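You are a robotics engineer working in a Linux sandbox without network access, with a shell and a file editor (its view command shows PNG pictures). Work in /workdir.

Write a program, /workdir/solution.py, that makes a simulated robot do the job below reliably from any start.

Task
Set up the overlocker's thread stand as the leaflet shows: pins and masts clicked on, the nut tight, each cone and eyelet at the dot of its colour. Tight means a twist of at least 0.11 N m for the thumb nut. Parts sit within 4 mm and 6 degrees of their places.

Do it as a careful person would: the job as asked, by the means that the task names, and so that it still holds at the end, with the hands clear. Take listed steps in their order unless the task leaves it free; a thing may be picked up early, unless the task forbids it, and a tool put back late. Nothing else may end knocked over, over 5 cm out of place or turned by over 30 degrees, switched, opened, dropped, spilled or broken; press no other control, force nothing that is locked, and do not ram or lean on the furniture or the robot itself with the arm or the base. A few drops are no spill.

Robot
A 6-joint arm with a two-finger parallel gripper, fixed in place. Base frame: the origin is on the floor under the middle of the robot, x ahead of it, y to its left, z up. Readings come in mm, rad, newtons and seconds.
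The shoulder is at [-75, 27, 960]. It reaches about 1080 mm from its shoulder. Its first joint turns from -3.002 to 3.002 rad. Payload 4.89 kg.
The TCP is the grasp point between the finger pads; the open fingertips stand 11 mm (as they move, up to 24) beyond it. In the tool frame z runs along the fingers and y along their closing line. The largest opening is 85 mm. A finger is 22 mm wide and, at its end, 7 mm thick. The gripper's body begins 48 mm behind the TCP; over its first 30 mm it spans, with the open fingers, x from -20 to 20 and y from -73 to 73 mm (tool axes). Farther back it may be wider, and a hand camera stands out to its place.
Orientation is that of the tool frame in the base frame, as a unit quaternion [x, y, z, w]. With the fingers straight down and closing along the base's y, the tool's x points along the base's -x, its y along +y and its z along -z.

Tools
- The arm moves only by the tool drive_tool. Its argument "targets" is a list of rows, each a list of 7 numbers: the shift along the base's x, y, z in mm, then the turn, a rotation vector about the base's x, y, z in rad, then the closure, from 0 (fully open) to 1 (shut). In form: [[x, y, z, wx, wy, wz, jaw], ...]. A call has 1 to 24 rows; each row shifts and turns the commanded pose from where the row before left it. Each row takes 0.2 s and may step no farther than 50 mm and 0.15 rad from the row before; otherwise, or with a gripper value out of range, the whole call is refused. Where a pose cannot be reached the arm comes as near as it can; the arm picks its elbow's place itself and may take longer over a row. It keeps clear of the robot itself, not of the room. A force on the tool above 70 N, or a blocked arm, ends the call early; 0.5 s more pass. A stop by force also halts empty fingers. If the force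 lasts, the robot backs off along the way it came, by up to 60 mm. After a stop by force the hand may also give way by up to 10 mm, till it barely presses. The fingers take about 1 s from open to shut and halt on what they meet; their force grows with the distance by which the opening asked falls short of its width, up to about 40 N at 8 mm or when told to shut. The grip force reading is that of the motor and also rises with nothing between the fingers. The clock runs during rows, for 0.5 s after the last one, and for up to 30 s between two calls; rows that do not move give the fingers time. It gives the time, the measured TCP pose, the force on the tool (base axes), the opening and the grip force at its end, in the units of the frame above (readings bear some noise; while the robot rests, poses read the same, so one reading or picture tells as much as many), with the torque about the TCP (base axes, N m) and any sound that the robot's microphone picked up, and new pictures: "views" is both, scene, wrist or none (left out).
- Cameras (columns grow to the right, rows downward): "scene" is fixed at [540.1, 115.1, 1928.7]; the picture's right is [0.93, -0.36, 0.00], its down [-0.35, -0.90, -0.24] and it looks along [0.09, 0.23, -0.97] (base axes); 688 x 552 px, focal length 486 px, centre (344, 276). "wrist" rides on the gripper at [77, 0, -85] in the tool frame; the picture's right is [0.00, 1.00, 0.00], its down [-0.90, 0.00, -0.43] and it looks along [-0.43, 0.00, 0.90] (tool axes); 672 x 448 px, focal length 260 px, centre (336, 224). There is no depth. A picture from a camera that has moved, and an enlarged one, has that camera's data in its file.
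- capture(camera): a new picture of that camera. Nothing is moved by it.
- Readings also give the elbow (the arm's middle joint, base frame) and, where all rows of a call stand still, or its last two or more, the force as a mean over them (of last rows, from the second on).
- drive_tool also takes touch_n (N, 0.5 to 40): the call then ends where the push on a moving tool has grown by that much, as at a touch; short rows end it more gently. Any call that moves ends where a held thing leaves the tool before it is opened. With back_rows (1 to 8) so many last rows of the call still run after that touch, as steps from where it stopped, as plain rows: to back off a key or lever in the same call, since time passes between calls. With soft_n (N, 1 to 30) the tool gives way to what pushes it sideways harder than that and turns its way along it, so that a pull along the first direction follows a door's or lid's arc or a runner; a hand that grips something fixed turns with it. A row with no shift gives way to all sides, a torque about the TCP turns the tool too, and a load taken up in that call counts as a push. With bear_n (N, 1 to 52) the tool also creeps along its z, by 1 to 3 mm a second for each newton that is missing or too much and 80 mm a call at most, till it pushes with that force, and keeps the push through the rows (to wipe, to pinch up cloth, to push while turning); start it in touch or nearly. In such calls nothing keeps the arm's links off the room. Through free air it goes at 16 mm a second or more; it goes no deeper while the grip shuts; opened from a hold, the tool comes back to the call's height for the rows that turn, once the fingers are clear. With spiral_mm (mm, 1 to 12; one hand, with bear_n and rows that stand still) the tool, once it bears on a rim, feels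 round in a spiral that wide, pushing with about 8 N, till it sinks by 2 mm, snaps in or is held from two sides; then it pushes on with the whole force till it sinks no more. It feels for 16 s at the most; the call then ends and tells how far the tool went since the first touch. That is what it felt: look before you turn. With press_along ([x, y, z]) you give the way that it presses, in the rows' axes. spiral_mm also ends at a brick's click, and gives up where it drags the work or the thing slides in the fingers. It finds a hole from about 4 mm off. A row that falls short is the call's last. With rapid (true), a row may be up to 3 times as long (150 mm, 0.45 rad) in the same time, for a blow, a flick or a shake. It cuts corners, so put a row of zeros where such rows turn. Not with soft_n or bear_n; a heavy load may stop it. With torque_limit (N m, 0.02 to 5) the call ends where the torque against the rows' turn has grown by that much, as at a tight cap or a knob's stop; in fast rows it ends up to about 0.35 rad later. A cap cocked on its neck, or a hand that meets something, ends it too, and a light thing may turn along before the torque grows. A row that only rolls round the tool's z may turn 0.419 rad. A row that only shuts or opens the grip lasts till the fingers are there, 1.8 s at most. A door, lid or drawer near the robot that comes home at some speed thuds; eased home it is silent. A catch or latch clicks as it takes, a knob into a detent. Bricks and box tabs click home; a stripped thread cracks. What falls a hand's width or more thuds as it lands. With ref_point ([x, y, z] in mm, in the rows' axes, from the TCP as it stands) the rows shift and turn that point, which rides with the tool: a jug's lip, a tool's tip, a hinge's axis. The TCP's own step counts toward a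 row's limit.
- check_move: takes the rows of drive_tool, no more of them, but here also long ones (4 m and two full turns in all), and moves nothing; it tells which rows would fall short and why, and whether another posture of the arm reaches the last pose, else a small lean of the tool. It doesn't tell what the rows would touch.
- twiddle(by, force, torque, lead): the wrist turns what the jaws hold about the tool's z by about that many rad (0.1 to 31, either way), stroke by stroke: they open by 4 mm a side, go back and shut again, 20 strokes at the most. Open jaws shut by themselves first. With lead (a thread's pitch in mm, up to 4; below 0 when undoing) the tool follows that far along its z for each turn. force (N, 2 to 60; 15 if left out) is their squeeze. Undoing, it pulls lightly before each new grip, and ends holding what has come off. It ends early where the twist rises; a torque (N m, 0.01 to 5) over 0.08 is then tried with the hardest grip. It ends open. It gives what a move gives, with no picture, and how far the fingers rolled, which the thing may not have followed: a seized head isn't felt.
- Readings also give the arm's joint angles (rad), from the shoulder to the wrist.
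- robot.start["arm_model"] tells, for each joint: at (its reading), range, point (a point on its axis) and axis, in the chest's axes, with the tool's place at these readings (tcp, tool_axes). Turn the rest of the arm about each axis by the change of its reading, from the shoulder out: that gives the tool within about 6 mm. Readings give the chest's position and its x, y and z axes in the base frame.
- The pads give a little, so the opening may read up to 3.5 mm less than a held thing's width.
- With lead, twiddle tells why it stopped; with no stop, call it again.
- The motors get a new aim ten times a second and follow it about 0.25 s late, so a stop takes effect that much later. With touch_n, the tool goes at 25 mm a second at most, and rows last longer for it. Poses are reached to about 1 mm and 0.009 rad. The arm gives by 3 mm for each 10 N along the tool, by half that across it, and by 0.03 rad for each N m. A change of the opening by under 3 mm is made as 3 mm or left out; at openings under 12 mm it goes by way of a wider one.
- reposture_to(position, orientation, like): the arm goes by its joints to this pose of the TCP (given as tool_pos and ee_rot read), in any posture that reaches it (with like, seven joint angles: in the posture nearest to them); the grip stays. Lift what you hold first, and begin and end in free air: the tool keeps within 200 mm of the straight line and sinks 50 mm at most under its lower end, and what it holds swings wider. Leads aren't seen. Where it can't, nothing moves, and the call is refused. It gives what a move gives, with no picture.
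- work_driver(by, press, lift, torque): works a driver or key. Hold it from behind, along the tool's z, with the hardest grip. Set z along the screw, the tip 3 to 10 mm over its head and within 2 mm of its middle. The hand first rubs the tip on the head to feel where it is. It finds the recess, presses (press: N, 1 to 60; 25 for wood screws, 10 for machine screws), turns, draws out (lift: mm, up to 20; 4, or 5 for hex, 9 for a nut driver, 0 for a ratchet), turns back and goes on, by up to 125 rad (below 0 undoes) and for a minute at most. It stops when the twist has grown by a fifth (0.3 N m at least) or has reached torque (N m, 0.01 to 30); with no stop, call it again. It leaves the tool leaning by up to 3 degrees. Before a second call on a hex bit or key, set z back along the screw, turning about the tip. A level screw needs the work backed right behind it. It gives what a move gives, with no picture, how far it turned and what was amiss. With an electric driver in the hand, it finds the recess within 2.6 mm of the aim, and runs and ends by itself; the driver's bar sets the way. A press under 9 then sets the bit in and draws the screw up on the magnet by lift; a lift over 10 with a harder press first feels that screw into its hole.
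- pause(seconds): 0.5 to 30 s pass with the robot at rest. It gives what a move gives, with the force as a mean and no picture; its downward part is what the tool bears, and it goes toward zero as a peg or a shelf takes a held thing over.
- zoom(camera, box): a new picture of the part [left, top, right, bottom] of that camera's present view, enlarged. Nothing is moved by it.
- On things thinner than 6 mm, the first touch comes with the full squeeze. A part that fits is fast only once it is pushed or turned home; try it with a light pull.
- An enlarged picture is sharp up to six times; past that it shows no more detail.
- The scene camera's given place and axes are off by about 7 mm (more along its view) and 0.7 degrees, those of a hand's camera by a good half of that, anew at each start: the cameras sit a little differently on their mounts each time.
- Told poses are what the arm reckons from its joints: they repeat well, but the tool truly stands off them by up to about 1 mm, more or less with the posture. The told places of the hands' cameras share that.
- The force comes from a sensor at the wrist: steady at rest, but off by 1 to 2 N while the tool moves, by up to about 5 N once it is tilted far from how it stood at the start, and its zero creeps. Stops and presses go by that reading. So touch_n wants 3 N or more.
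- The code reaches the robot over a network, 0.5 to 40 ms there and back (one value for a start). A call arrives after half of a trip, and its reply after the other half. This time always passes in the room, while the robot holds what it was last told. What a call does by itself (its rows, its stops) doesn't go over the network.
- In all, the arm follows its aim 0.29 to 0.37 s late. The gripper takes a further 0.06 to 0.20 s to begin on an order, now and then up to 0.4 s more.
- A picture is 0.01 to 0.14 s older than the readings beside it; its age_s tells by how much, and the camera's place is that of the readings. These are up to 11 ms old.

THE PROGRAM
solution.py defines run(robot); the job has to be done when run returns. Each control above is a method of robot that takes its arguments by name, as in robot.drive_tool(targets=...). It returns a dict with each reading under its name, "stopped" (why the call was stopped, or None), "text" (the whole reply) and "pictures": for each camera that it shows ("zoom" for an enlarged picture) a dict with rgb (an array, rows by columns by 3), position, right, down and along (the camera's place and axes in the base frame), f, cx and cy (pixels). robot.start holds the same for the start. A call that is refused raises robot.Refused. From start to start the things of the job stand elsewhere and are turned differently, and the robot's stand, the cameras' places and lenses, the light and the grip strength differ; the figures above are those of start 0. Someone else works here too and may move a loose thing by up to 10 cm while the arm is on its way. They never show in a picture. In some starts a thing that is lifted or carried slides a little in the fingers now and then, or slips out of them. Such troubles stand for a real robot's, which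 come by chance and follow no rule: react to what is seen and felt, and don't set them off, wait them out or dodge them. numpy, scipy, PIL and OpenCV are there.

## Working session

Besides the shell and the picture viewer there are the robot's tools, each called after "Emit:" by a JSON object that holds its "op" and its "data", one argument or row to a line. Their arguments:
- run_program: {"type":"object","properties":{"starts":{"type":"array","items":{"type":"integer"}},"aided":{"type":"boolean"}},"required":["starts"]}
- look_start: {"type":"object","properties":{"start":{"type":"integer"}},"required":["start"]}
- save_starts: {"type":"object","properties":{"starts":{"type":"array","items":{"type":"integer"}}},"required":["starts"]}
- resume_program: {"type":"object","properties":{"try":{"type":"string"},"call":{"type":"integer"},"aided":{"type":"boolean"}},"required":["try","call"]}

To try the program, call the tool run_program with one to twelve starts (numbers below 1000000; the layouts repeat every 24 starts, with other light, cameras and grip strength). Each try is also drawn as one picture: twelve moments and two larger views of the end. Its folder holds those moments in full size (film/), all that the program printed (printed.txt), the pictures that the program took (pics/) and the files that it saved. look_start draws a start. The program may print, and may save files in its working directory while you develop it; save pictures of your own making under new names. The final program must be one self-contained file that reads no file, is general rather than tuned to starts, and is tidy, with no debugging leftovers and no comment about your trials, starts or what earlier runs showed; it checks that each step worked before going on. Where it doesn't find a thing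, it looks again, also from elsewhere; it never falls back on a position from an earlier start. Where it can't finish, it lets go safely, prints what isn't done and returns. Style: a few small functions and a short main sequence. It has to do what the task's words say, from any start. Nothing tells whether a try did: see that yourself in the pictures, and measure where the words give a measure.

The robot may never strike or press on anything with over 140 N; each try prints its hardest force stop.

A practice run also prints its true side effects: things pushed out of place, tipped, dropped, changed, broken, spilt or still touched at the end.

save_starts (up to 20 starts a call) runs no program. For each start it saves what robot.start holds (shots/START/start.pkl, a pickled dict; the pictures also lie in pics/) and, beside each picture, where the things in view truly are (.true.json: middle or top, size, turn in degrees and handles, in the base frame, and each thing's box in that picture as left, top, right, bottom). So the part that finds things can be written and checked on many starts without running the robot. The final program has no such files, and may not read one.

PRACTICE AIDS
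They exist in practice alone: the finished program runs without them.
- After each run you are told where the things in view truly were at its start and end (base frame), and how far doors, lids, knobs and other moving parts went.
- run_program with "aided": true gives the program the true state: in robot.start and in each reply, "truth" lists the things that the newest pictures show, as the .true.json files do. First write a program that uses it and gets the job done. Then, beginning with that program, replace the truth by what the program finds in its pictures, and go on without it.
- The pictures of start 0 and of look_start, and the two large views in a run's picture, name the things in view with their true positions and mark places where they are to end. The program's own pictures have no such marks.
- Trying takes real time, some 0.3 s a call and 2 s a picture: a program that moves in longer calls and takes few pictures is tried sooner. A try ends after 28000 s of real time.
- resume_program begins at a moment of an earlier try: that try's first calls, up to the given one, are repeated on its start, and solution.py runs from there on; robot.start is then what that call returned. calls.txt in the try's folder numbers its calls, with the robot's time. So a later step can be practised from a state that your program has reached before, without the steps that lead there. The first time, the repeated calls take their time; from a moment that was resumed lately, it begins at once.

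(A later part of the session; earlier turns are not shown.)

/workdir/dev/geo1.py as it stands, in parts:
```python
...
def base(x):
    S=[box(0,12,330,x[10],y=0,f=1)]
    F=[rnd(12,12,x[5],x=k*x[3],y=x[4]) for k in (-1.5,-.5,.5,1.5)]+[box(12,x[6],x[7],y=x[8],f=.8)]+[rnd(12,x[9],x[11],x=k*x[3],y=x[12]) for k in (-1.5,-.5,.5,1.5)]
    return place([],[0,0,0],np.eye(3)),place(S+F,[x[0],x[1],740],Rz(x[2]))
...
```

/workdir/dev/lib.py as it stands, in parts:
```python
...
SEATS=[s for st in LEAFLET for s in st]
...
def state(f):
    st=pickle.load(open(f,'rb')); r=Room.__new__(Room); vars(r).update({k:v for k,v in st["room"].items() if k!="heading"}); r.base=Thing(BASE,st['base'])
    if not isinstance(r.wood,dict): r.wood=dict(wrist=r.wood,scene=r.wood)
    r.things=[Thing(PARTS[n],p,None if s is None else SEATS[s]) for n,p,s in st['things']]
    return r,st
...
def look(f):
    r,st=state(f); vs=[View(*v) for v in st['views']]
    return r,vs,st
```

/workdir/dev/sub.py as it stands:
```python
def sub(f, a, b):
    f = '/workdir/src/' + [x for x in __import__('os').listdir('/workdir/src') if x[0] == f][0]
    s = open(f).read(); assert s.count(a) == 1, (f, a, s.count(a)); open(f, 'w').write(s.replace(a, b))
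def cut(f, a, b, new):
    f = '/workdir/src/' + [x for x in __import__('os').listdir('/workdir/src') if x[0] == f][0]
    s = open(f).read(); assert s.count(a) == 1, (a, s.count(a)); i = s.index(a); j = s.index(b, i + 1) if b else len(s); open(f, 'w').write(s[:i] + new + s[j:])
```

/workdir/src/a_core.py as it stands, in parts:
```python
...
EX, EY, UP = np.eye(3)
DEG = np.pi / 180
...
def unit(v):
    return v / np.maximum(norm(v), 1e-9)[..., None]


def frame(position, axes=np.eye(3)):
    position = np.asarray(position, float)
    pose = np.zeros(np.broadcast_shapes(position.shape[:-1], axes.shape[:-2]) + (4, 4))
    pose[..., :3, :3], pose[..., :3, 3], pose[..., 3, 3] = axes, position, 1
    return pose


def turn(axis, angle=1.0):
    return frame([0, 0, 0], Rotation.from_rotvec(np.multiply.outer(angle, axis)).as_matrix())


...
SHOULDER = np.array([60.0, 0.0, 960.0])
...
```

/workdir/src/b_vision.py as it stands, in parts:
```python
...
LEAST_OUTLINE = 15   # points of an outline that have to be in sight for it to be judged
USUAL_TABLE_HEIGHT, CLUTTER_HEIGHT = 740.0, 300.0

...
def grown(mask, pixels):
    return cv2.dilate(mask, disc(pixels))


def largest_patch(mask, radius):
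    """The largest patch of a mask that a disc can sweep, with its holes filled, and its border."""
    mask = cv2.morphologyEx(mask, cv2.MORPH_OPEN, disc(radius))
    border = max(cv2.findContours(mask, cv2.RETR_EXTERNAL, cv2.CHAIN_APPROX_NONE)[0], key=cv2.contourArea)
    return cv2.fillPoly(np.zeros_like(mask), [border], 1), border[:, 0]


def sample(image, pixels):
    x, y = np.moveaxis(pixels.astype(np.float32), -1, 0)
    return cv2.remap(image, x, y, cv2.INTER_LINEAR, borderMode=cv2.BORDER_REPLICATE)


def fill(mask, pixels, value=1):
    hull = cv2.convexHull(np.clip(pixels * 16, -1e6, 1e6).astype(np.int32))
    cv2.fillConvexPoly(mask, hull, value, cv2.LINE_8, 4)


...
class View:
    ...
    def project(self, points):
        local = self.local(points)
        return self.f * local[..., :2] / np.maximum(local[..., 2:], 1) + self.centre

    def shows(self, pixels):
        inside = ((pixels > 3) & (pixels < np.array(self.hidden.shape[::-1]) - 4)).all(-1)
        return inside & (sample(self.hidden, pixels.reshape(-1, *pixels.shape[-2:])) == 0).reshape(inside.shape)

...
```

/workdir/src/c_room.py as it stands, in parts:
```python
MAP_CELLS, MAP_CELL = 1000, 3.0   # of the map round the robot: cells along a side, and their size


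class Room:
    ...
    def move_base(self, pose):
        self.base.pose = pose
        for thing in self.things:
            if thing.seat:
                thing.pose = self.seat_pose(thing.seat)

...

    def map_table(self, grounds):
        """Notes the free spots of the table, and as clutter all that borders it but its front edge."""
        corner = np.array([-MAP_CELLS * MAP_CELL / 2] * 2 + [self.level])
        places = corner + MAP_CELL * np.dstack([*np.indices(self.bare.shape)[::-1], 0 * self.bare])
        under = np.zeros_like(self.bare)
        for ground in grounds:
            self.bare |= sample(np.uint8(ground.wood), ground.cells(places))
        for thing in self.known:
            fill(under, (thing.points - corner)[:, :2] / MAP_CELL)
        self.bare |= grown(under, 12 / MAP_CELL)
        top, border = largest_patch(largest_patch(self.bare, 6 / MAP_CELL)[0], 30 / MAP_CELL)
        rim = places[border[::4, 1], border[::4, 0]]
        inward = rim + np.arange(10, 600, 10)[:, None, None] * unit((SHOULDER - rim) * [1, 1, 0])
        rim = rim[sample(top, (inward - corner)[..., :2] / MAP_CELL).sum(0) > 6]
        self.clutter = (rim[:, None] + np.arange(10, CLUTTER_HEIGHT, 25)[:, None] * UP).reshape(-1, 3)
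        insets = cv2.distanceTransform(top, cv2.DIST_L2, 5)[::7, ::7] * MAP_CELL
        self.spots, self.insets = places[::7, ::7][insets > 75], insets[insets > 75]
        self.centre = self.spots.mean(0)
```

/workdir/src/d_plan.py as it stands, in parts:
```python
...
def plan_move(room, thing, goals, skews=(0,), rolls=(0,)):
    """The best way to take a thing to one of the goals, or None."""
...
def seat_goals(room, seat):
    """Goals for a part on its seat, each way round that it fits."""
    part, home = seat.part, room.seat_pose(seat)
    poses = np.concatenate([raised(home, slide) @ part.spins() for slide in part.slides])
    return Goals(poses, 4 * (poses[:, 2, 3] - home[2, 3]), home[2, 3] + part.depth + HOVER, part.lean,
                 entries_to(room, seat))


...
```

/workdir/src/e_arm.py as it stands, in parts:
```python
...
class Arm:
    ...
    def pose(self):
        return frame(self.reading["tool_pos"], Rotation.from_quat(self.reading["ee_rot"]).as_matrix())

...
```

View /workdir/runs/035_start43/film.png

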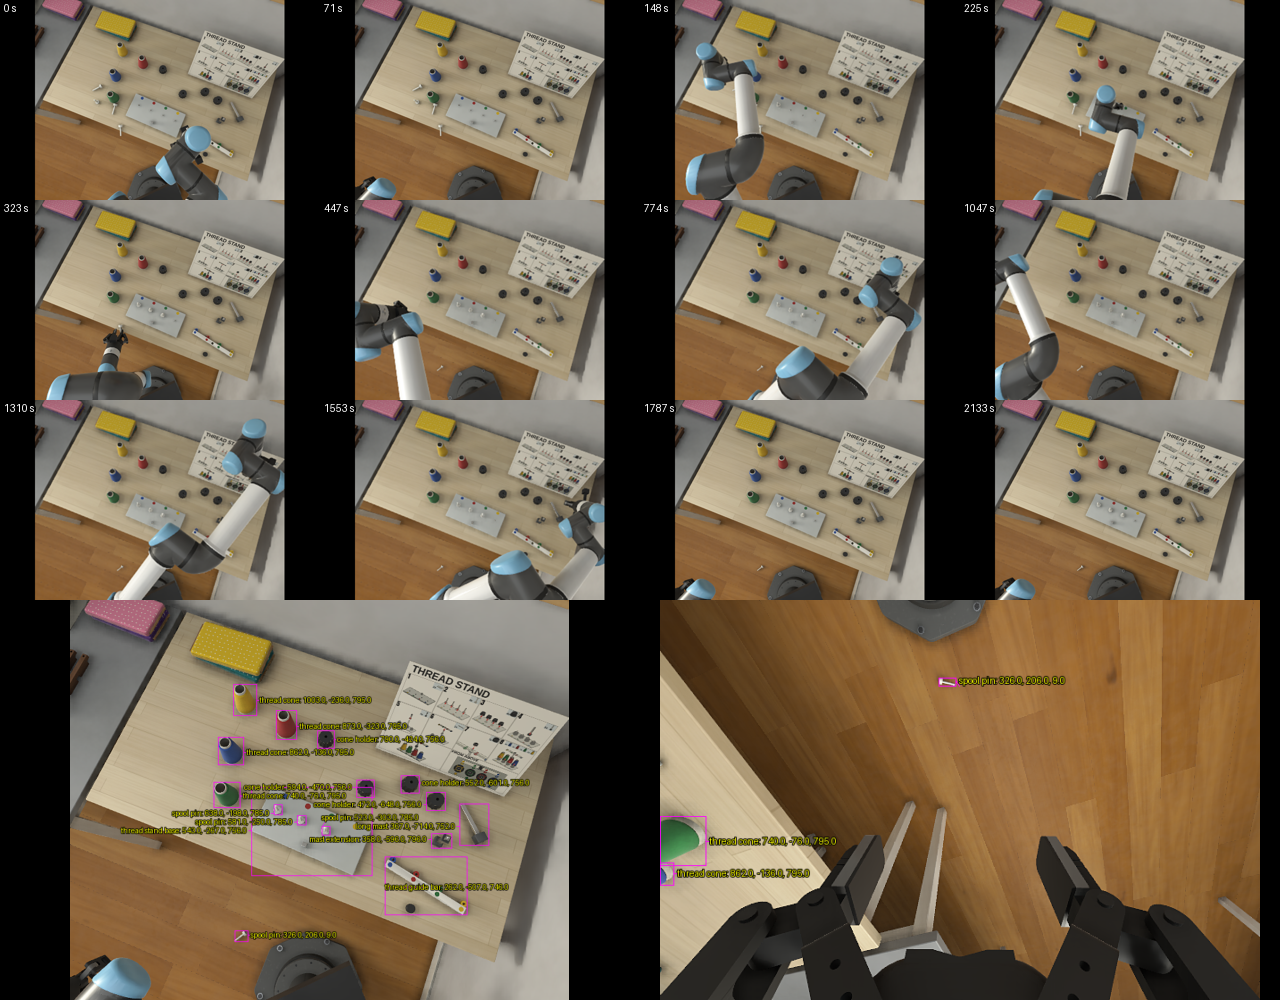

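```bash
cd /workdir && grep -A4 -E "examine spool pin .*\[54[0-9]" runs/033_start19/printed.txt | cut -c1-200; grep -h -E "^   grip [0-9]\.[0-9] " runs/03[345]_*/printed.txt | awk '{print $2}' | sort | uniq -c; ls runs/035_start63/state*; grep -E "plan (blue|thumb|guide|mast|long)|slide \[" runs/035_start63/printed.txt | head -12 | cut -c1-200; cat dev/tp.py
```

```text
   examine spool pin 0.63 [542.37 -37.67 748.74] moved [0. 0. 0.] 
   plan spool pin cost 541 w 24 askew 6.0 up -0 seat False lean 37->37 q [-0.41  0.68  1.66  1.7   1.48  0.12] -> [-0.58  1.24  0.55  1.23  1.9  -0.49]
   confirm spool pin 0.61 [-0.41  1.94] 
   grip 25.2 slip [ 0.07  0.23 -0.41] [-0.24 -0.16 -0.02] force [0.8, 0.9, 2.0]
   route 13 nodes of 269 least 4 lows [12 45 78 48 51 53 25]
      1 6.8
      4 7.4
      9 7.5
     75 7.6
     33 7.7
      6 7.8
     20 7.9
     34 8.0
     14 8.1
      4 8.2
      1 8.4
runs/035_start63/state0.pkl
runs/035_start63/state121.pkl
runs/035_start63/state136.pkl
runs/035_start63/state158.pkl
runs/035_start63/state173.pkl
runs/035_start63/state193.pkl
runs/035_start63/state216.pkl
runs/035_start63/state237.pkl
runs/035_start63/state257.pkl
runs/035_start63/state278.pkl
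runs/035_start63/state293.pkl
runs/035_start63/state313.pkl
runs/035_start63/state343.pkl
runs/035_start63/state35.pkl
runs/035_start63/state371.pkl
runs/035_start63/state49.pkl
runs/035_start63/state494.pkl
runs/035_start63/state508.pkl
runs/035_start63/state522.pkl
runs/035_start63/state536.pkl
runs/035_start63/state550.pkl
runs/035_start63/state564.pkl
runs/035_start63/state578.pkl
runs/035_start63/state592.pkl
runs/035_start63/state606.pkl
runs/035_start63/state620.pkl
runs/035_start63/state637.pkl
runs/035_start63/state64.pkl
runs/035_start63/state651.pkl
runs/035_start63/state665.pkl
runs/035_start63/state679.pkl
runs/035_start63/state693.pkl
runs/035_start63/state707.pkl
runs/035_start63/state85.pkl
runs/035_start63/state99.pkl
   slide [-20.57 -21.29   0.  ] None [6.7, 7.0, 0.4] [0.16, -0.14, 0.41]
   plan long mast cost 292 w 12 askew 0.0 up 1 seat False lean 41->55 q [-0.07  1.22  0.86  2.45  0.95 -0.97] -> [-0.27  1.08  0.87  1.15  0.96  0.51]
   plan long mast cost 7 w 12 askew 0.0 up 1 seat True lean 0->0 q [-0.05  0.7   1.45  2.15  1.57 -0.58] -> [ 0.65  1.03  0.8   1.82  1.57 -0.32]
   plan mast extension cost 1 w 22 askew 0.0 up 1 seat True lean 0->0 q [-0.02  0.93  0.99  1.93  1.57  0.53] -> [ 0.65  0.97  0.62  1.59  1.57 -0.32]
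   plan guide bar cost 33 w 22 askew 0.0 up 1 seat True lean 0->0 q [0.2  0.67 1.71 2.38 1.57 0.53] -> [ 0.65  0.98  0.56  1.53  1.57 -0.32]
   plan thumb nut cost 10 w 26 askew 0.0 up 1 seat True lean 0->0 q [-0.06  1.31  0.42  1.73  1.57 -0.06] -> [ 0.65  0.98  0.53  1.5   1.57 -0.32]
   plan blue cone cost 218 w 48 askew 0.0 up 1 seat False lean 0->0 q [ 0.97  1.01  0.85  1.85  1.57 -0.08] -> [ 1.    0.69  1.44  2.13  1.57 -0.05]
   plan blue cone cost 215 w 48 askew 0.0 up 1 seat False lean 0->0 q [ 1.    0.69  1.44  2.13  1.57 -0.05] -> [1.07 0.7  1.42 2.13 1.57 0.02]
   plan blue cone cost 214 w 48 askew 0.0 up 1 seat False lean 0->0 q [1.07 0.7  1.42 2.12 1.57 0.02] -> [ 1.    0.69  1.44  2.13  1.57 -0.05]
   plan blue cone cost 215 w 48 askew 0.0 up 1 seat False lean 0->0 q [ 1.    0.69  1.45  2.14  1.57 -0.05] -> [1.07 0.7  1.42 2.13 1.57 0.02]
   plan blue cone cost 214 w 48 askew 0.0 up 1 seat False lean 0->0 q [1.07 0.7  1.42 2.13 1.57 0.02] -> [ 1.    0.69  1.44  2.13  1.57 -0.05]
   plan blue cone cost 215 w 48 askew 0.0 up 1 seat False lean 0->0 q [ 1.    0.69  1.44  2.13  1.57 -0.05] -> [1.07 0.7  1.42 2.13 1.57 0.02]
exec(open('/workdir/dev/lib.py').read())
def room_of(s):
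    f=f'dev/room{s}.pkl'
    if not os.path.exists(f):
        L=pickle.load(open(f'runs/007_start{s}/log.pkl','rb')); GT=pickle.load(open('dev/gt7.pkl','rb'))
        full=L[1][1]['pictures']['scene']; t=[r['pictures']['zoom'] for k,r in L if k=='tile']
        big=cv2.resize(full['rgb'],None,fx=2,fy=2); q=[big[y:y+552,x:x+688] for x in (0,688) for y in (0,552)]
        ims=[a['rgb']*(blurred(b,8)+4)/(blurred(a['rgb'],8)+4) for a,b in zip(t,q)]
        v=View.of(dict(t[0],rgb=np.hstack([np.vstack(ims[:2]),np.vstack(ims[2:])]))); v.pose=v.pose@twist(GT[s][0])
        r=Room(View.of(full)); t0=time.time(); g=r.ground(v); r.find_base(g); r.recognise(g); r.map_table(g); print('survey',time.time()-t0)
        pickle.dump((dict((k,x) for k,x in vars(r).items() if k not in('things','base')),r.base.pose,[t.pose for t in r.things]),open(f,'wb'))
    d,b,ps=pickle.load(open(f,'rb')); r=Room.__new__(Room); vars(r).update(d); r.heading=np.arctan2(*(r.centre-SHOULDER)[1::-1]); r.base=Thing(BASE,b)
    r.things=[Thing(seat.part,p) for seat,p in zip([x for st in LEAFLET for x in st],ps)]
    return r
TRACKS=[]
class FakeArm(Arm):
    def __init__(s): s.j=np.array([1.5,-.08,2.03,1.95,1.57,0]); s.opening=s.w=85.; s.rows=0; s.sounds=''; s.unclicked=False
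    joints=property(lambda s:s.j); width=property(lambda s:s.w); pose=property(lambda s:skeleton(s.j)[-1])
    def drive(s,rows,**k): s.rows+=len(rows)
    def follow(s,path,strides):
        j=s.j; s.j=j; p=s.pose
        try: Arm.follow(s,path,strides)
        except Setback: pass
        s.j=path[-1]
        if s.job.held: TRACKS.append(apply(skeleton(path)[-1]@s.job.hold,s.job.held.part.middle)[:,0])
    def move(s,*p,**k):
        Arm.move(s,*p,**k); s.j=joints_for(p[-1])
    def hand_view(s): return None,None
    class robot: Refused=KeyError
class Dry(Job):
    def __init__(s,room): s.room=room; s.arm=FakeArm(); s.arm.job=s; s.held=None; s.has_bearings=True; s.missing=set()
    def examine(s,thing): s.arm.opening=85; s.look_at(thing.middle)
    def take(s,thing,m):
        s.arm.opening=m.width+m.askew+STRADDLE; s.travel(raised(m.pick,rise_over(m.pick,s.arm.opening,thing.points)))
        s.held,s.hold,s.arm.w=thing,inv(m.grasp),m.width; s.arm.j=joints_for(m.pick); s.lift()
    def put(s,goal):
        t=s.held; t.pose=goal; s.held=None; tool=goal@inv(s.hold)
        s.arm.opening=s.arm.width+RELEASE; s.arm.j=joints_for(raised(tool,rise_over(tool,s.arm.opening,t.points))); return t
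    def set_down(s,goal): s.travel(raised(goal,25)@inv(s.hold)); s.put(goal)
    def put_on(s,seat,goal):
        w=s.approach(seat,raised(goal,s.room.seat_pose(seat)[2,3]+seat.part.depth+HOVER-goal[2,3])@inv(s.hold)); t=s.put(goal); t.seat=seat; t.pose=s.room.seat_pose(seat)
        if w is not None: s.arm.j=w[-1]
        s.look_at(t.middle)
    def search(s,p): raise Setback('lost')
def SETBACK(j): raise SystemExit
if __name__=='__main__':
  for s in map(int,sys.argv[1:]):
    job=Dry(room_of(s)); t0=time.time(); print('== start',s,len(job.room.clutter),len(job.room.spots)); TRACKS.clear()
    pts=np.concatenate([t.points for t in job.room.known])
    try:
        while job.room.open_seats and job.fill(job.room.open_seats[0]): pass
        job.park()
    except SystemExit: print('FAILED')
    print('time',time.time()-t0,'rows',job.arm.rows)
    im=np.full((900,1000,3),255,np.uint8); c=job.room.base.middle[:2]; P=lambda p:tuple(np.int32((p[:2]-c)*[.8,-.8]+[500,450]).tolist())
    for p in job.room.spots: cv2.circle(im,P(p),2,(200,230,250),-1)
    for p in pts[::2]: cv2.circle(im,P(p),1,(150,150,150),-1)
    for tr in TRACKS:
        for a,b in pairwise(tr): h=np.clip((a[2]-780)/200,0,1); cv2.line(im,P(a),P(b),(int(255*(1-h)),0,int(255*h)),2)
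    cv2.imwrite(f'pics/t{s}.png',im)
```

View /workdir/runs/035_start63/film.png

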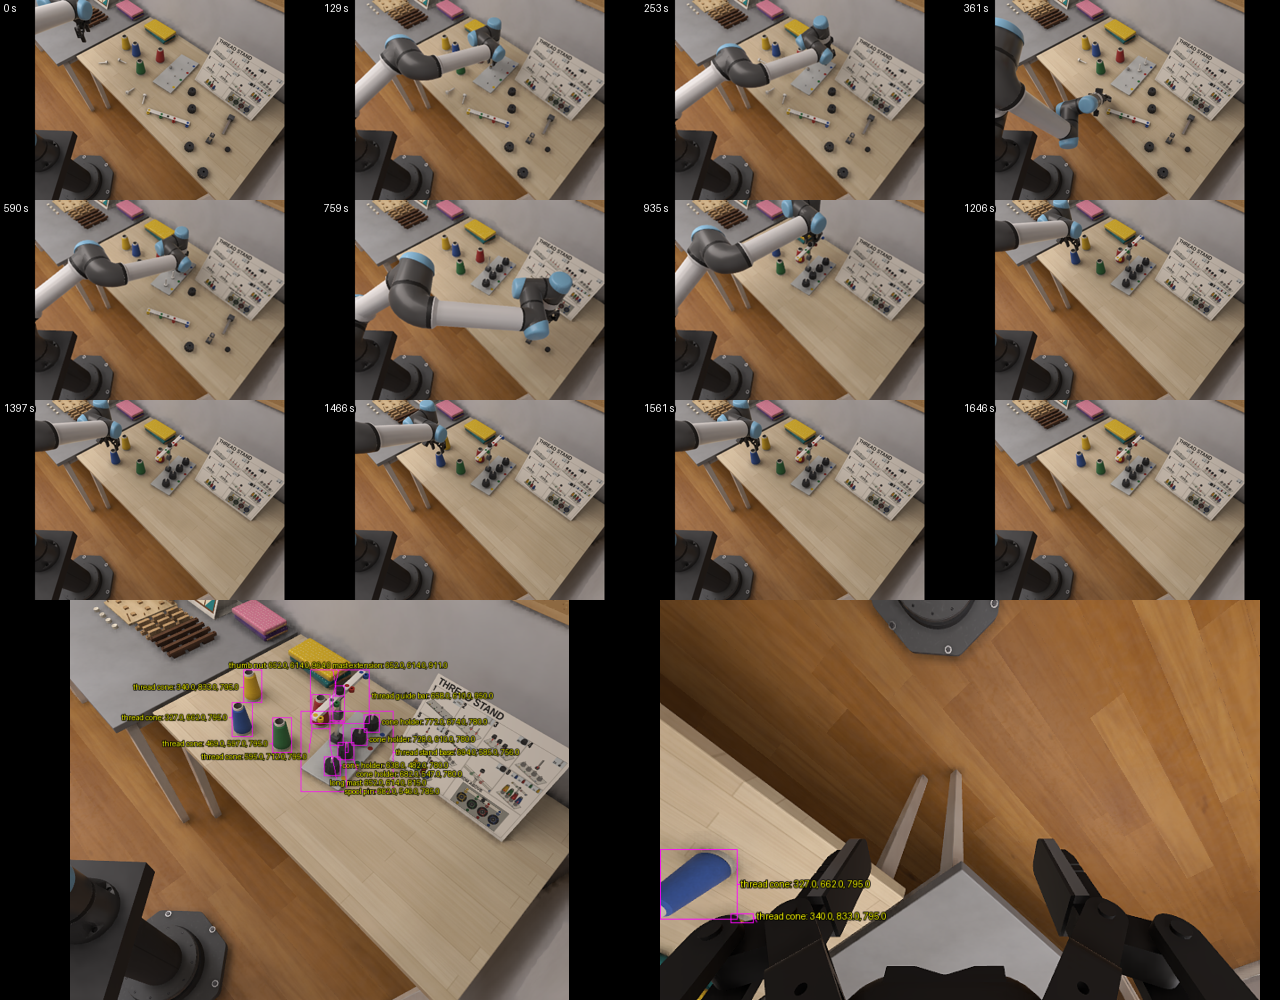

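```bash
cd /workdir && cat > dev/t63.py <<'E'
exec(open('/workdir/dev/lib.py').read())
r,st=state(sys.argv[1])
def trial(r,label):
    out=[]
    for seat in SEATS[-4:]:
        th=[t for t in r.things if t.part is seat.part][0]
        old=th.pose; th.pose=frame([327,663,r.level]) if seat is SEATS[-1] else old
        t=time.time(); m=plan_move(r,th,seat_goals(r,seat)); th.pose=old
        out.append(None if not m else (round(m.cost),m.width,round(np.degrees(np.arccos(-m.pick[2,2])))))
    print(label,out)
trial(r,'as is')
c=r.clutter; r.clutter=c[:0]; trial(r,'no clutter'); 
for h in (250,200,150): r.clutter=c[c[:,2]<r.level+h]; trial(r,f'clutter {h}')
r.clutter=c
b=r.base.pose.copy()
for d in (10,20,30,50): r.move_base(frame(d*unit((SHOULDER-b[:3,3])*[1,1,0]))@b); trial(r,f'in {d}')
for a in (-20,-10,10,20): r.move_base(b@turn(UP,a*DEG)); trial(r,f'turn {a}')
r.move_base(b)
im=np.full((900,900,3),255,np.uint8)
P=lambda p:(int(p[0]*.7+50),int(800-p[1]*.7))
for p in r.spots: cv2.circle(im,P(p),1,(0,180,0),-1)
for p in r.clutter: cv2.circle(im,P(p),1,(0,0,255),-1)
for t in r.known:
    for p in t.points: cv2.circle(im,P(p),0,(0,0,0),-1)
cv2.circle(im,P(SHOULDER),5,(255,0,255),-1)
cv2.imwrite('pics/m.png',im)
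E
python3 dev/t63.py runs/035_start63/state508.pkl
```

```text
as is [(12, 48, 20), (12, 48, 20), (29, 53, 20), None]
no clutter [(12, 48, 20), (12, 48, 20), (16, 48, 20), (54, 48, 40)]
clutter 250 [(12, 48, 20), (12, 48, 20), (19, 48, 25), None]
clutter 200 [(12, 48, 20), (12, 48, 20), (16, 48, 20), (86, 45, 50)]
clutter 150 [(12, 48, 20), (12, 48, 20), (16, 48, 20), (72, 53, 45)]
in 10 [(12, 48, 20), (12, 48, 20), (12, 48, 20), None]
in 20 [(12, 48, 20), (12, 48, 20), (12, 48, 20), (100, 48, 60)]
in 30 [(12, 48, 20), (12, 48, 20), (12, 48, 20), (100, 48, 60)]
in 50 [(12, 48, 20), (12, 48, 20), (12, 48, 20), (38, 45, 30)]
turn -20 [(12, 48, 20), (11, 48, 20), (11, 48, 20), None]
turn -10 [(12, 48, 20), (12, 48, 20), (12, 48, 20), (46, 48, 35)]
turn 10 [(12, 48, 20), (12, 48, 20), (37, 45, 30), None]
turn 20 [(12, 48, 20), (12, 48, 20), (54, 45, 35), None]
```

View /workdir/pics/m.png

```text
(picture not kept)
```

```bash
cd /workdir && cat > dev/tl.py <<'E'
exec(open('/workdir/dev/lib.py').read())
r,vs,st=look(sys.argv[1])
print(len(vs),[v.camera for v in vs]); 
for v in vs: print(v.pose[:3,3])
ims=[cv2.resize(v.rgb[...,::-1],(672,448)) for v in vs[-6:]]
cv2.imwrite('pics/m.png',np.vstack([np.hstack(ims[i:i+2]) for i in (0,2,4)]))
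E
python3 dev/tl.py runs/034_start39/look35.pkl
```

```text
7 ['scene', 'wrist', 'wrist', 'wrist', 'wrist', 'wrist', 'wrist']
[ 425.72   42.35 2223.6 ]
[ 360.75  504.59 1227.5 ]
[ 549.04  323.38 1227.02]
[ 637.24  107.63 1226.71]
[ 618.99  164.15 1225.96]
[ 492.45  391.93 1227.13]
[ 306.77  527.74 1226.6 ]
```

View /workdir/pics/m.png

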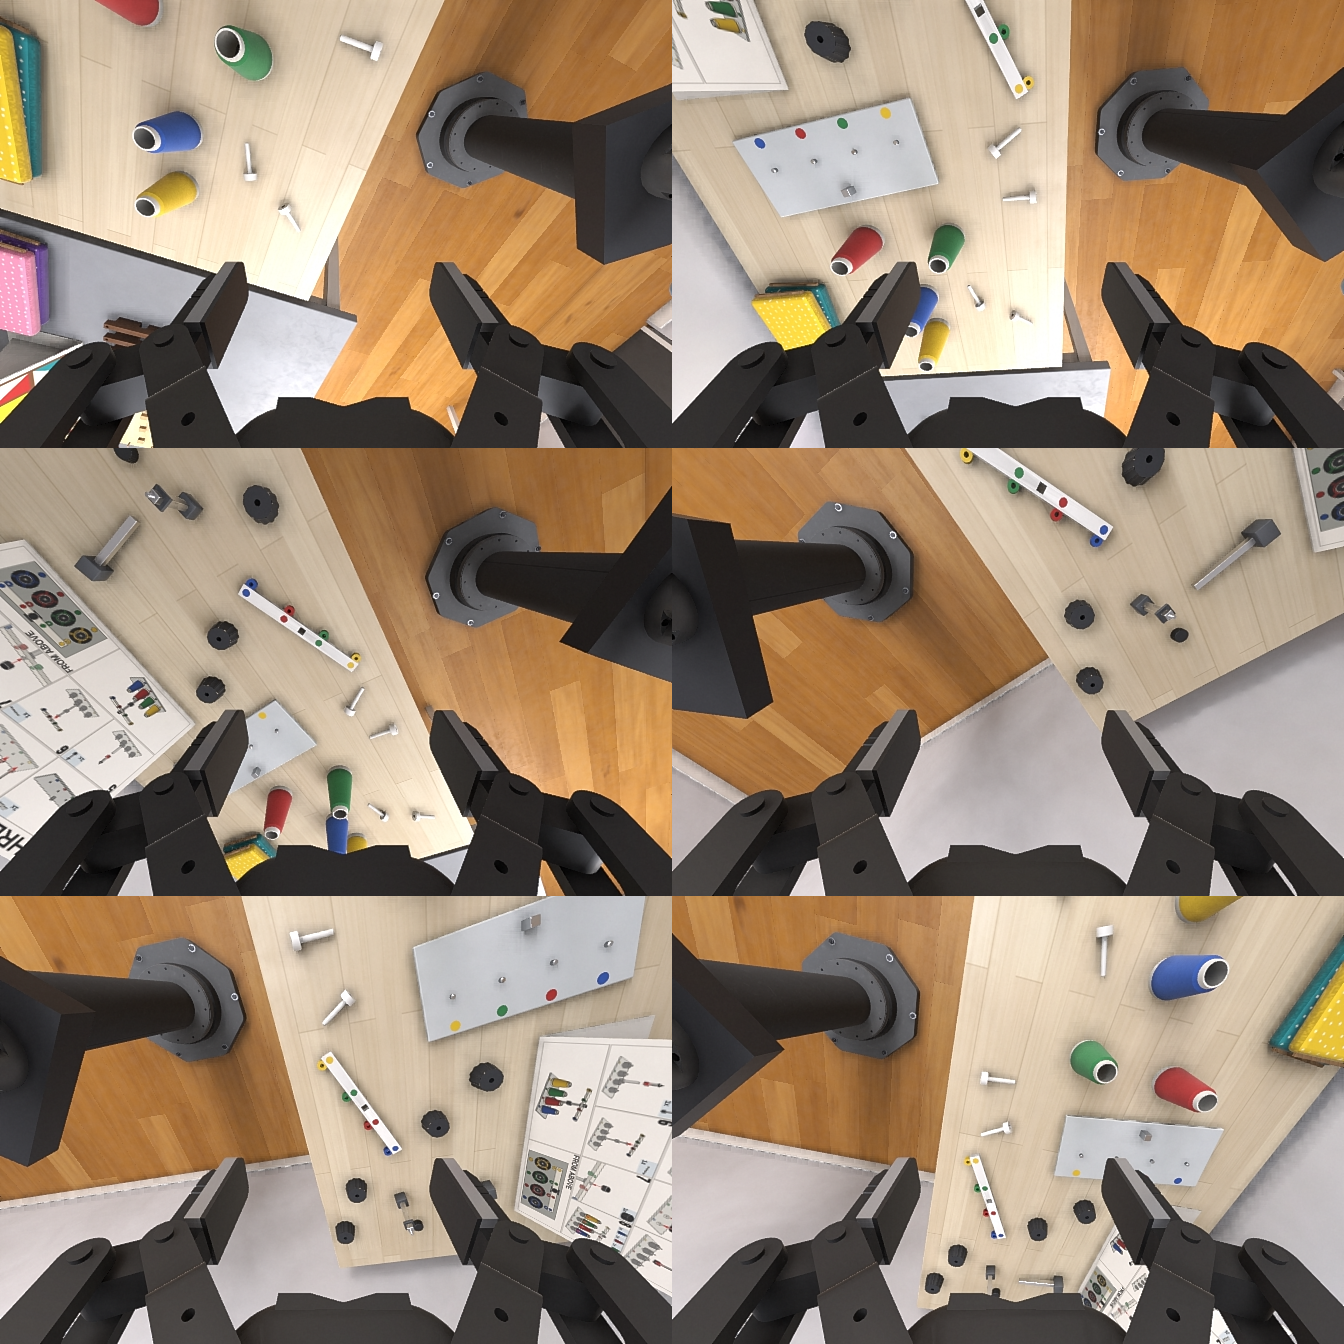

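```bash
cd /workdir && cat > dev/tl.py <<'E'
exec(open('/workdir/dev/lib.py').read())
for f in sys.argv[1:]:
    r,vs,st=look(f)
    fs=sorted(glob.glob(os.path.dirname(f)+'/state*.pkl'),key=lambda f:int(f.split('state')[-1][:-4])); r,_=state(fs[1]); r.map_table([])
    # plane sweep on a coarse grid off the table top
    top,border=largest_patch(largest_patch(r.bare,2)[0],10); hull=np.zeros_like(top); fill(hull,border)
    ins=cv2.distanceTransform(hull,cv2.DIST_L2,5)*3
    ys,xs=np.nonzero((hull>0)&(top==0)); keep=(ys%8==0)&(xs%8==0); ys,xs=ys[keep],xs[keep]
    g=[cv2.GaussianBlur(np.float32(v.rgb).mean(-1),(0,0),1.2) for v in vs]
    o=np.stack(np.meshgrid(np.arange(-20,21,4),np.arange(-20,21,4)),-1).reshape(-1,2)
    res=[]
    for y,x in zip(ys,xs):
        c=np.array([x*3-1500,y*3-1500.]); best=(0,0,0)
        n=unit(np.array([1,1.]) if r.centre[1]>0 else np.array([1,-1.]))
        for sl in (0,1.0,1.6):
            hs=np.arange(0,380,4.)
            P=np.concatenate([np.broadcast_to(c+o,(len(hs),)+o.shape),(r.level+hs[:,None]+sl*(o@n))[...,None]],-1)
            pat=[];ok=[]
            for v,im in zip(vs,g):
                px=v.project(P); a=sample(im,px); a=a-a.mean(1,keepdims=True); s=np.sqrt((a**2).mean(1,keepdims=True)); pat.append(a/(s+2)); ok.append(v.shows(px).all(1))
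            for j in range(1,len(vs)):
                sc=(pat[0]*pat[j]).mean(1)*ok[0]*ok[j]; k=sc.argmax(); best=max(best,(sc[k],hs[k],sl))
        if best[0]>.75: res.append((c[0],c[1],ins[y,x],*best))
    res=np.array(res); n3=res[:,:2]@n; side=res[:,:2]@[n[1],-n[0]]
    print(f,'level',r.level)
    for lo in range(0,300,20):
        m=(res[:,2]>=lo)&(res[:,2]<lo+20); L=m&(side>0-200*(r.centre[1]<0)*0)
        print(lo,'leaflet',np.sort(res[m&(side>-50),4])[::2],'| books',np.sort(res[m&(side<=-50),4]))
E
python3 dev/tl.py runs/034_start39/look35.pkl
```

```text
runs/034_start39/look35.pkl level 741.281818305458
0 leaflet [  0.   0.   0.   0. 332.] | books [0. 4. 4.]
20 leaflet [0. 0. 0. 0. 0. 0. 0. 0.] | books []
40 leaflet [0. 0. 0. 0.] | books [  0.   0.   0.   0.   0.  48. 308.]
60 leaflet [] | books [ 0.  0.  0.  0.  0. 56.]
80 leaflet [] | books [32.]
100 leaflet [] | books [52. 52.]
120 leaflet [] | books [44. 48.]
140 leaflet [180.] | books [28. 32.]
160 leaflet [ 12. 148.] | books []
180 leaflet [ 32. 112. 120. 124. 128.] | books []
200 leaflet [ 4. 76. 88. 92. 96. 96.] | books []
220 leaflet [52. 56. 60. 60. 68.] | books []
240 leaflet [24. 28. 32. 32. 36.] | books []
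260 leaflet [] | books []
280 leaflet [] | books []
```

```bash
cd /workdir && python3 - <<'E'
exec(open('dev/sub.py').read())
cut('c','''    def map_table(self, grounds):''',None,'''    def map_table(self, grounds):
        """Notes the free spots of the table, and the clutter round them."""
        places = map_places(self.level)
        under = np.zeros_like(self.bare)
        for ground in grounds:
            self.bare |= sample(np.uint8(ground.wood), ground.cells(places))
        for thing in self.known:
            fill(under, map_cells(thing.points))
        self.bare |= grown(under, 12 / MAP_CELL)
        top, border = largest_patch(largest_patch(self.bare, 6 / MAP_CELL)[0], 30 / MAP_CELL)
        self.clutter = clutter_round(top, border, places)
        insets = cv2.distanceTransform(top, cv2.DIST_L2, 5)[::7, ::7] * MAP_CELL
        self.spots, self.insets = places[::7, ::7][insets > 75], insets[insets > 75]
        self.centre = self.spots.mean(0)


''')
sub('c','''MAP_CELLS, MAP_CELL = 1000, 3.0   # of the map round the robot: cells along a side, and their size

''','''# ---------------------------------------------------------------- the room

MAP_CELLS, MAP_CELL = 1000, 3.0   # of the map round the robot: cells along a side, and their size
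LOW_CLUTTER, HIGH_CLUTTER, LEAFLET_SLOPE = 60.0, 300.0, 1.5


def map_places(level):
    cells = np.dstack(np.indices((MAP_CELLS, MAP_CELLS))[::-1])
    return np.dstack([(cells - MAP_CELLS / 2) * MAP_CELL, np.full(cells.shape[:2], level)])


def map_cells(places):
    return places[..., :2] / MAP_CELL + MAP_CELLS / 2


def clutter_round(top, border, places):
    """Points on whatever borders the table's top but its front edge.

    All of it is taken to be tall, except that it rises from its foremost point no faster than the leaning leaflet.
    """
    def behind_top(feet):
        ahead = feet + np.arange(10, 600, 10)[:, None, None] * unit((SHOULDER - feet) * [1, 1, 0])
        return feet[sample(top, map_cells(ahead)).sum(0) > 6]

    whole = np.zeros_like(top)
    fill(whole, border)
    rim = behind_top(places[border[::4, 1], border[::4, 0]])
    feet = np.r_[rim, behind_top(places[::6, ::6][(whole > top)[::6, ::6]])]
    insets = sample(cv2.distanceTransform(whole, cv2.DIST_L2, 5), map_cells(feet)[None])[0] * MAP_CELL
    heights = np.minimum(LOW_CLUTTER + LEAFLET_SLOPE * (insets.max() - insets), HIGH_CLUTTER)
    walls = np.linspace(rim, rim + heights[:len(rim), None] * UP, 12, endpoint=False)
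    return np.r_[walls.reshape(-1, 3), feet + heights[:, None] * UP]

''')
sub('b','USUAL_TABLE_HEIGHT, CLUTTER_HEIGHT = 740.0, 300.0','USUAL_TABLE_HEIGHT = 740.0')
E
tail -5 src/b_vision.py; head -8 src/c_room.py
cat > dev/tl.py <<'E'
exec(open('/workdir/dev/lib.py').read())
for run in sys.argv[1:]:
    num=lambda f:int(''.join(c for c in os.path.basename(f) if c.isdigit()))
    ls=sorted(glob.glob(run+'/look*.pkl'),key=num); fs=sorted(glob.glob(run+'/state*.pkl'),key=num)
    if not ls or len(fs)<2: continue
    r,vs,st=look(ls[0]); r,_=state(fs[1]); r.map_table([])
    if vs[0].camera!='scene': print(run,'no scene'); continue
    top,border=largest_patch(largest_patch(r.bare,2)[0],10); hull=np.zeros_like(top); fill(hull,border)
    ys,xs=np.nonzero((hull>0)&(top==0)); keep=(ys%9==0)&(xs%9==0); ys,xs=ys[keep],xs[keep]
    g=[cv2.GaussianBlur(np.float32(v.rgb).mean(-1),(0,0),1.2) for v in vs]
    o=np.stack(np.meshgrid(np.arange(-20,21,4),np.arange(-20,21,4)),-1).reshape(-1,2)
    n=unit(np.array([1,1.]) if r.centre[1]>0 else np.array([1,-1.])); res=[]
    tree=cKDTree(r.clutter[:,:2])
    for y,x in zip(ys,xs):
        c=np.array([x*3-1500,y*3-1500.]); best=(0,0)
        for sl in (0,1.5):
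            hs=np.arange(0,380,4.)
            P=np.concatenate([np.broadcast_to(c+o,(len(hs),)+o.shape),(r.level+hs[:,None]+sl*(o@n))[...,None]],-1)
            pat=[];ok=[]
            for v,im in zip(vs,g):
                px=v.project(P); a=sample(im,px); a=a-a.mean(1,keepdims=True); s=np.sqrt((a**2).mean(1,keepdims=True)); pat.append(a/(s+4)); ok.append(v.shows(px).all(1))
            for j in range(1,len(vs)):
                sc=(pat[0]*pat[j]).mean(1)*ok[0]*ok[j]; k=sc.argmax(); best=max(best,(sc[k],hs[k]))
        near=tree.query_ball_point(c,14)
        if best[0]>.65 and best[1]>15 and near: res.append((r.clutter[near,2].max()-r.level-best[1],best[1]))
    res=np.array(sorted(res)); print(run,len(r.clutter),len(res),'margins',res[:6,0].round(),'at h',res[:6,1],'median',np.median(res[:,0]).round())
E
python3 dev/tl.py runs/033_* runs/034_*; sed -i 's/^r,st=state(sys.argv\[1\])$/r,st=state(sys.argv[1]); r.map_table([])/' dev/t63.py; python3 dev/t63.py runs/035_start63/state508.pkl
```

```text
        if len(distinct) < 4 and all(norm(pose[:3, 2] - other[:3, 2]) > 0.5 for _, other, _ in distinct):
            distinct.append((score, pose, angles))
    return max(map(climb, distinct), key=lambda t: t[0])[1]


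# ---------------------------------------------------------------- the room

MAP_CELLS, MAP_CELL = 1000, 3.0   # of the map round the robot: cells along a side, and their size
LOW_CLUTTER, HIGH_CLUTTER, LEAFLET_SLOPE = 60.0, 300.0, 1.5


def map_places(level):
    cells = np.dstack(np.indices((MAP_CELLS, MAP_CELLS))[::-1])
runs/033_start13 3117 18 margins [31. 35. 37. 37. 41. 42.] at h [48. 44. 80. 80. 76. 56.] median 53.0
runs/033_start14 3125 38 margins [23. 25. 25. 27. 31. 32.] at h [112.  72.  84.  76. 132. 112.] median 61.0
runs/033_start15 3263 39 margins [32. 43. 43. 45. 45. 49.] at h [144.  76. 112.  72. 112. 108.] median 74.0
runs/033_start16 2851 24 margins [63. 70. 74. 75. 76. 85.] at h [ 52.  92. 104.  28.  36.  68.] median 107.0
runs/033_start17 3228 39 margins [25. 29. 48. 48. 50. 55.] at h [128.  64. 152. 124. 116. 180.] median 76.0
runs/033_start18 3119 27 margins [ 4. 29. 33. 35. 37. 38.] at h [152.  88.  68. 104.  48.  60.] median 52.0
runs/033_start19 no scene
runs/034_start20 3110 31 margins [40. 40. 42. 44. 49. 49.] at h [124. 124. 160.  64.  96.  96.] median 63.0
runs/034_start21 3144 14 margins [ 79.  85.  85.  92.  95. 100.] at h [ 76.  32.  16. 100.  60.  20.] median 108.0
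runs/034_start22 3162 41 margins [-25.  35.  47.  52.  54.  55.] at h [108.  68. 176.  48.  56.  72.] median 74.0
runs/034_start23 3134 29 margins [41. 44. 46. 52. 53. 54.] at h [164. 104.  64.  40.  76.  68.] median 65.0
runs/034_start36 3246 42 margins [40. 40. 40. 44. 44. 45.] at h [ 96. 152. 152.  92.  92. 128.] median 60.0
runs/034_start39 3137 33 margins [25. 32. 34. 35. 38. 38.] at h [144. 140. 116.  80. 112. 112.] median 53.0
runs/034_start41 3288 40 margins [15. 26. 31. 32. 38. 41.] at h [152. 132. 124. 160.  60.  60.] median 52.0
runs/034_start83 no scene
as is [(12, 48, 20), (12, 48, 20), (16, 48, 20), (72, 53, 45)]
no clutter [(12, 48, 20), (12, 48, 20), (16, 48, 20), (54, 48, 40)]
clutter 250 [(12, 48, 20), (12, 48, 20), (16, 48, 20), (72, 53, 45)]
clutter 200 [(12, 48, 20), (12, 48, 20), (16, 48, 20), (72, 53, 45)]
clutter 150 [(12, 48, 20), (12, 48, 20), (16, 48, 20), (72, 53, 45)]
in 10 [(12, 48, 20), (12, 48, 20), (12, 48, 20), (61, 53, 40)]
in 20 [(12, 48, 20), (12, 48, 20), (12, 48, 20), (52, 53, 35)]
in 30 [(12, 48, 20), (12, 48, 20), (12, 48, 20), (43, 48, 35)]
in 50 [(12, 48, 20), (12, 48, 20), (12, 48, 20), (24, 48, 30)]
turn -20 [(12, 48, 20), (11, 48, 20), (11, 48, 20), (39, 48, 30)]
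turn -10 [(12, 48, 20), (12, 48, 20), (12, 48, 20), (43, 48, 30)]
turn 10 [(12, 48, 20), (12, 48, 20), (17, 48, 20), (107, 48, 60)]
turn 20 [(12, 48, 20), (12, 48, 20), (49, 48, 35), None]
```

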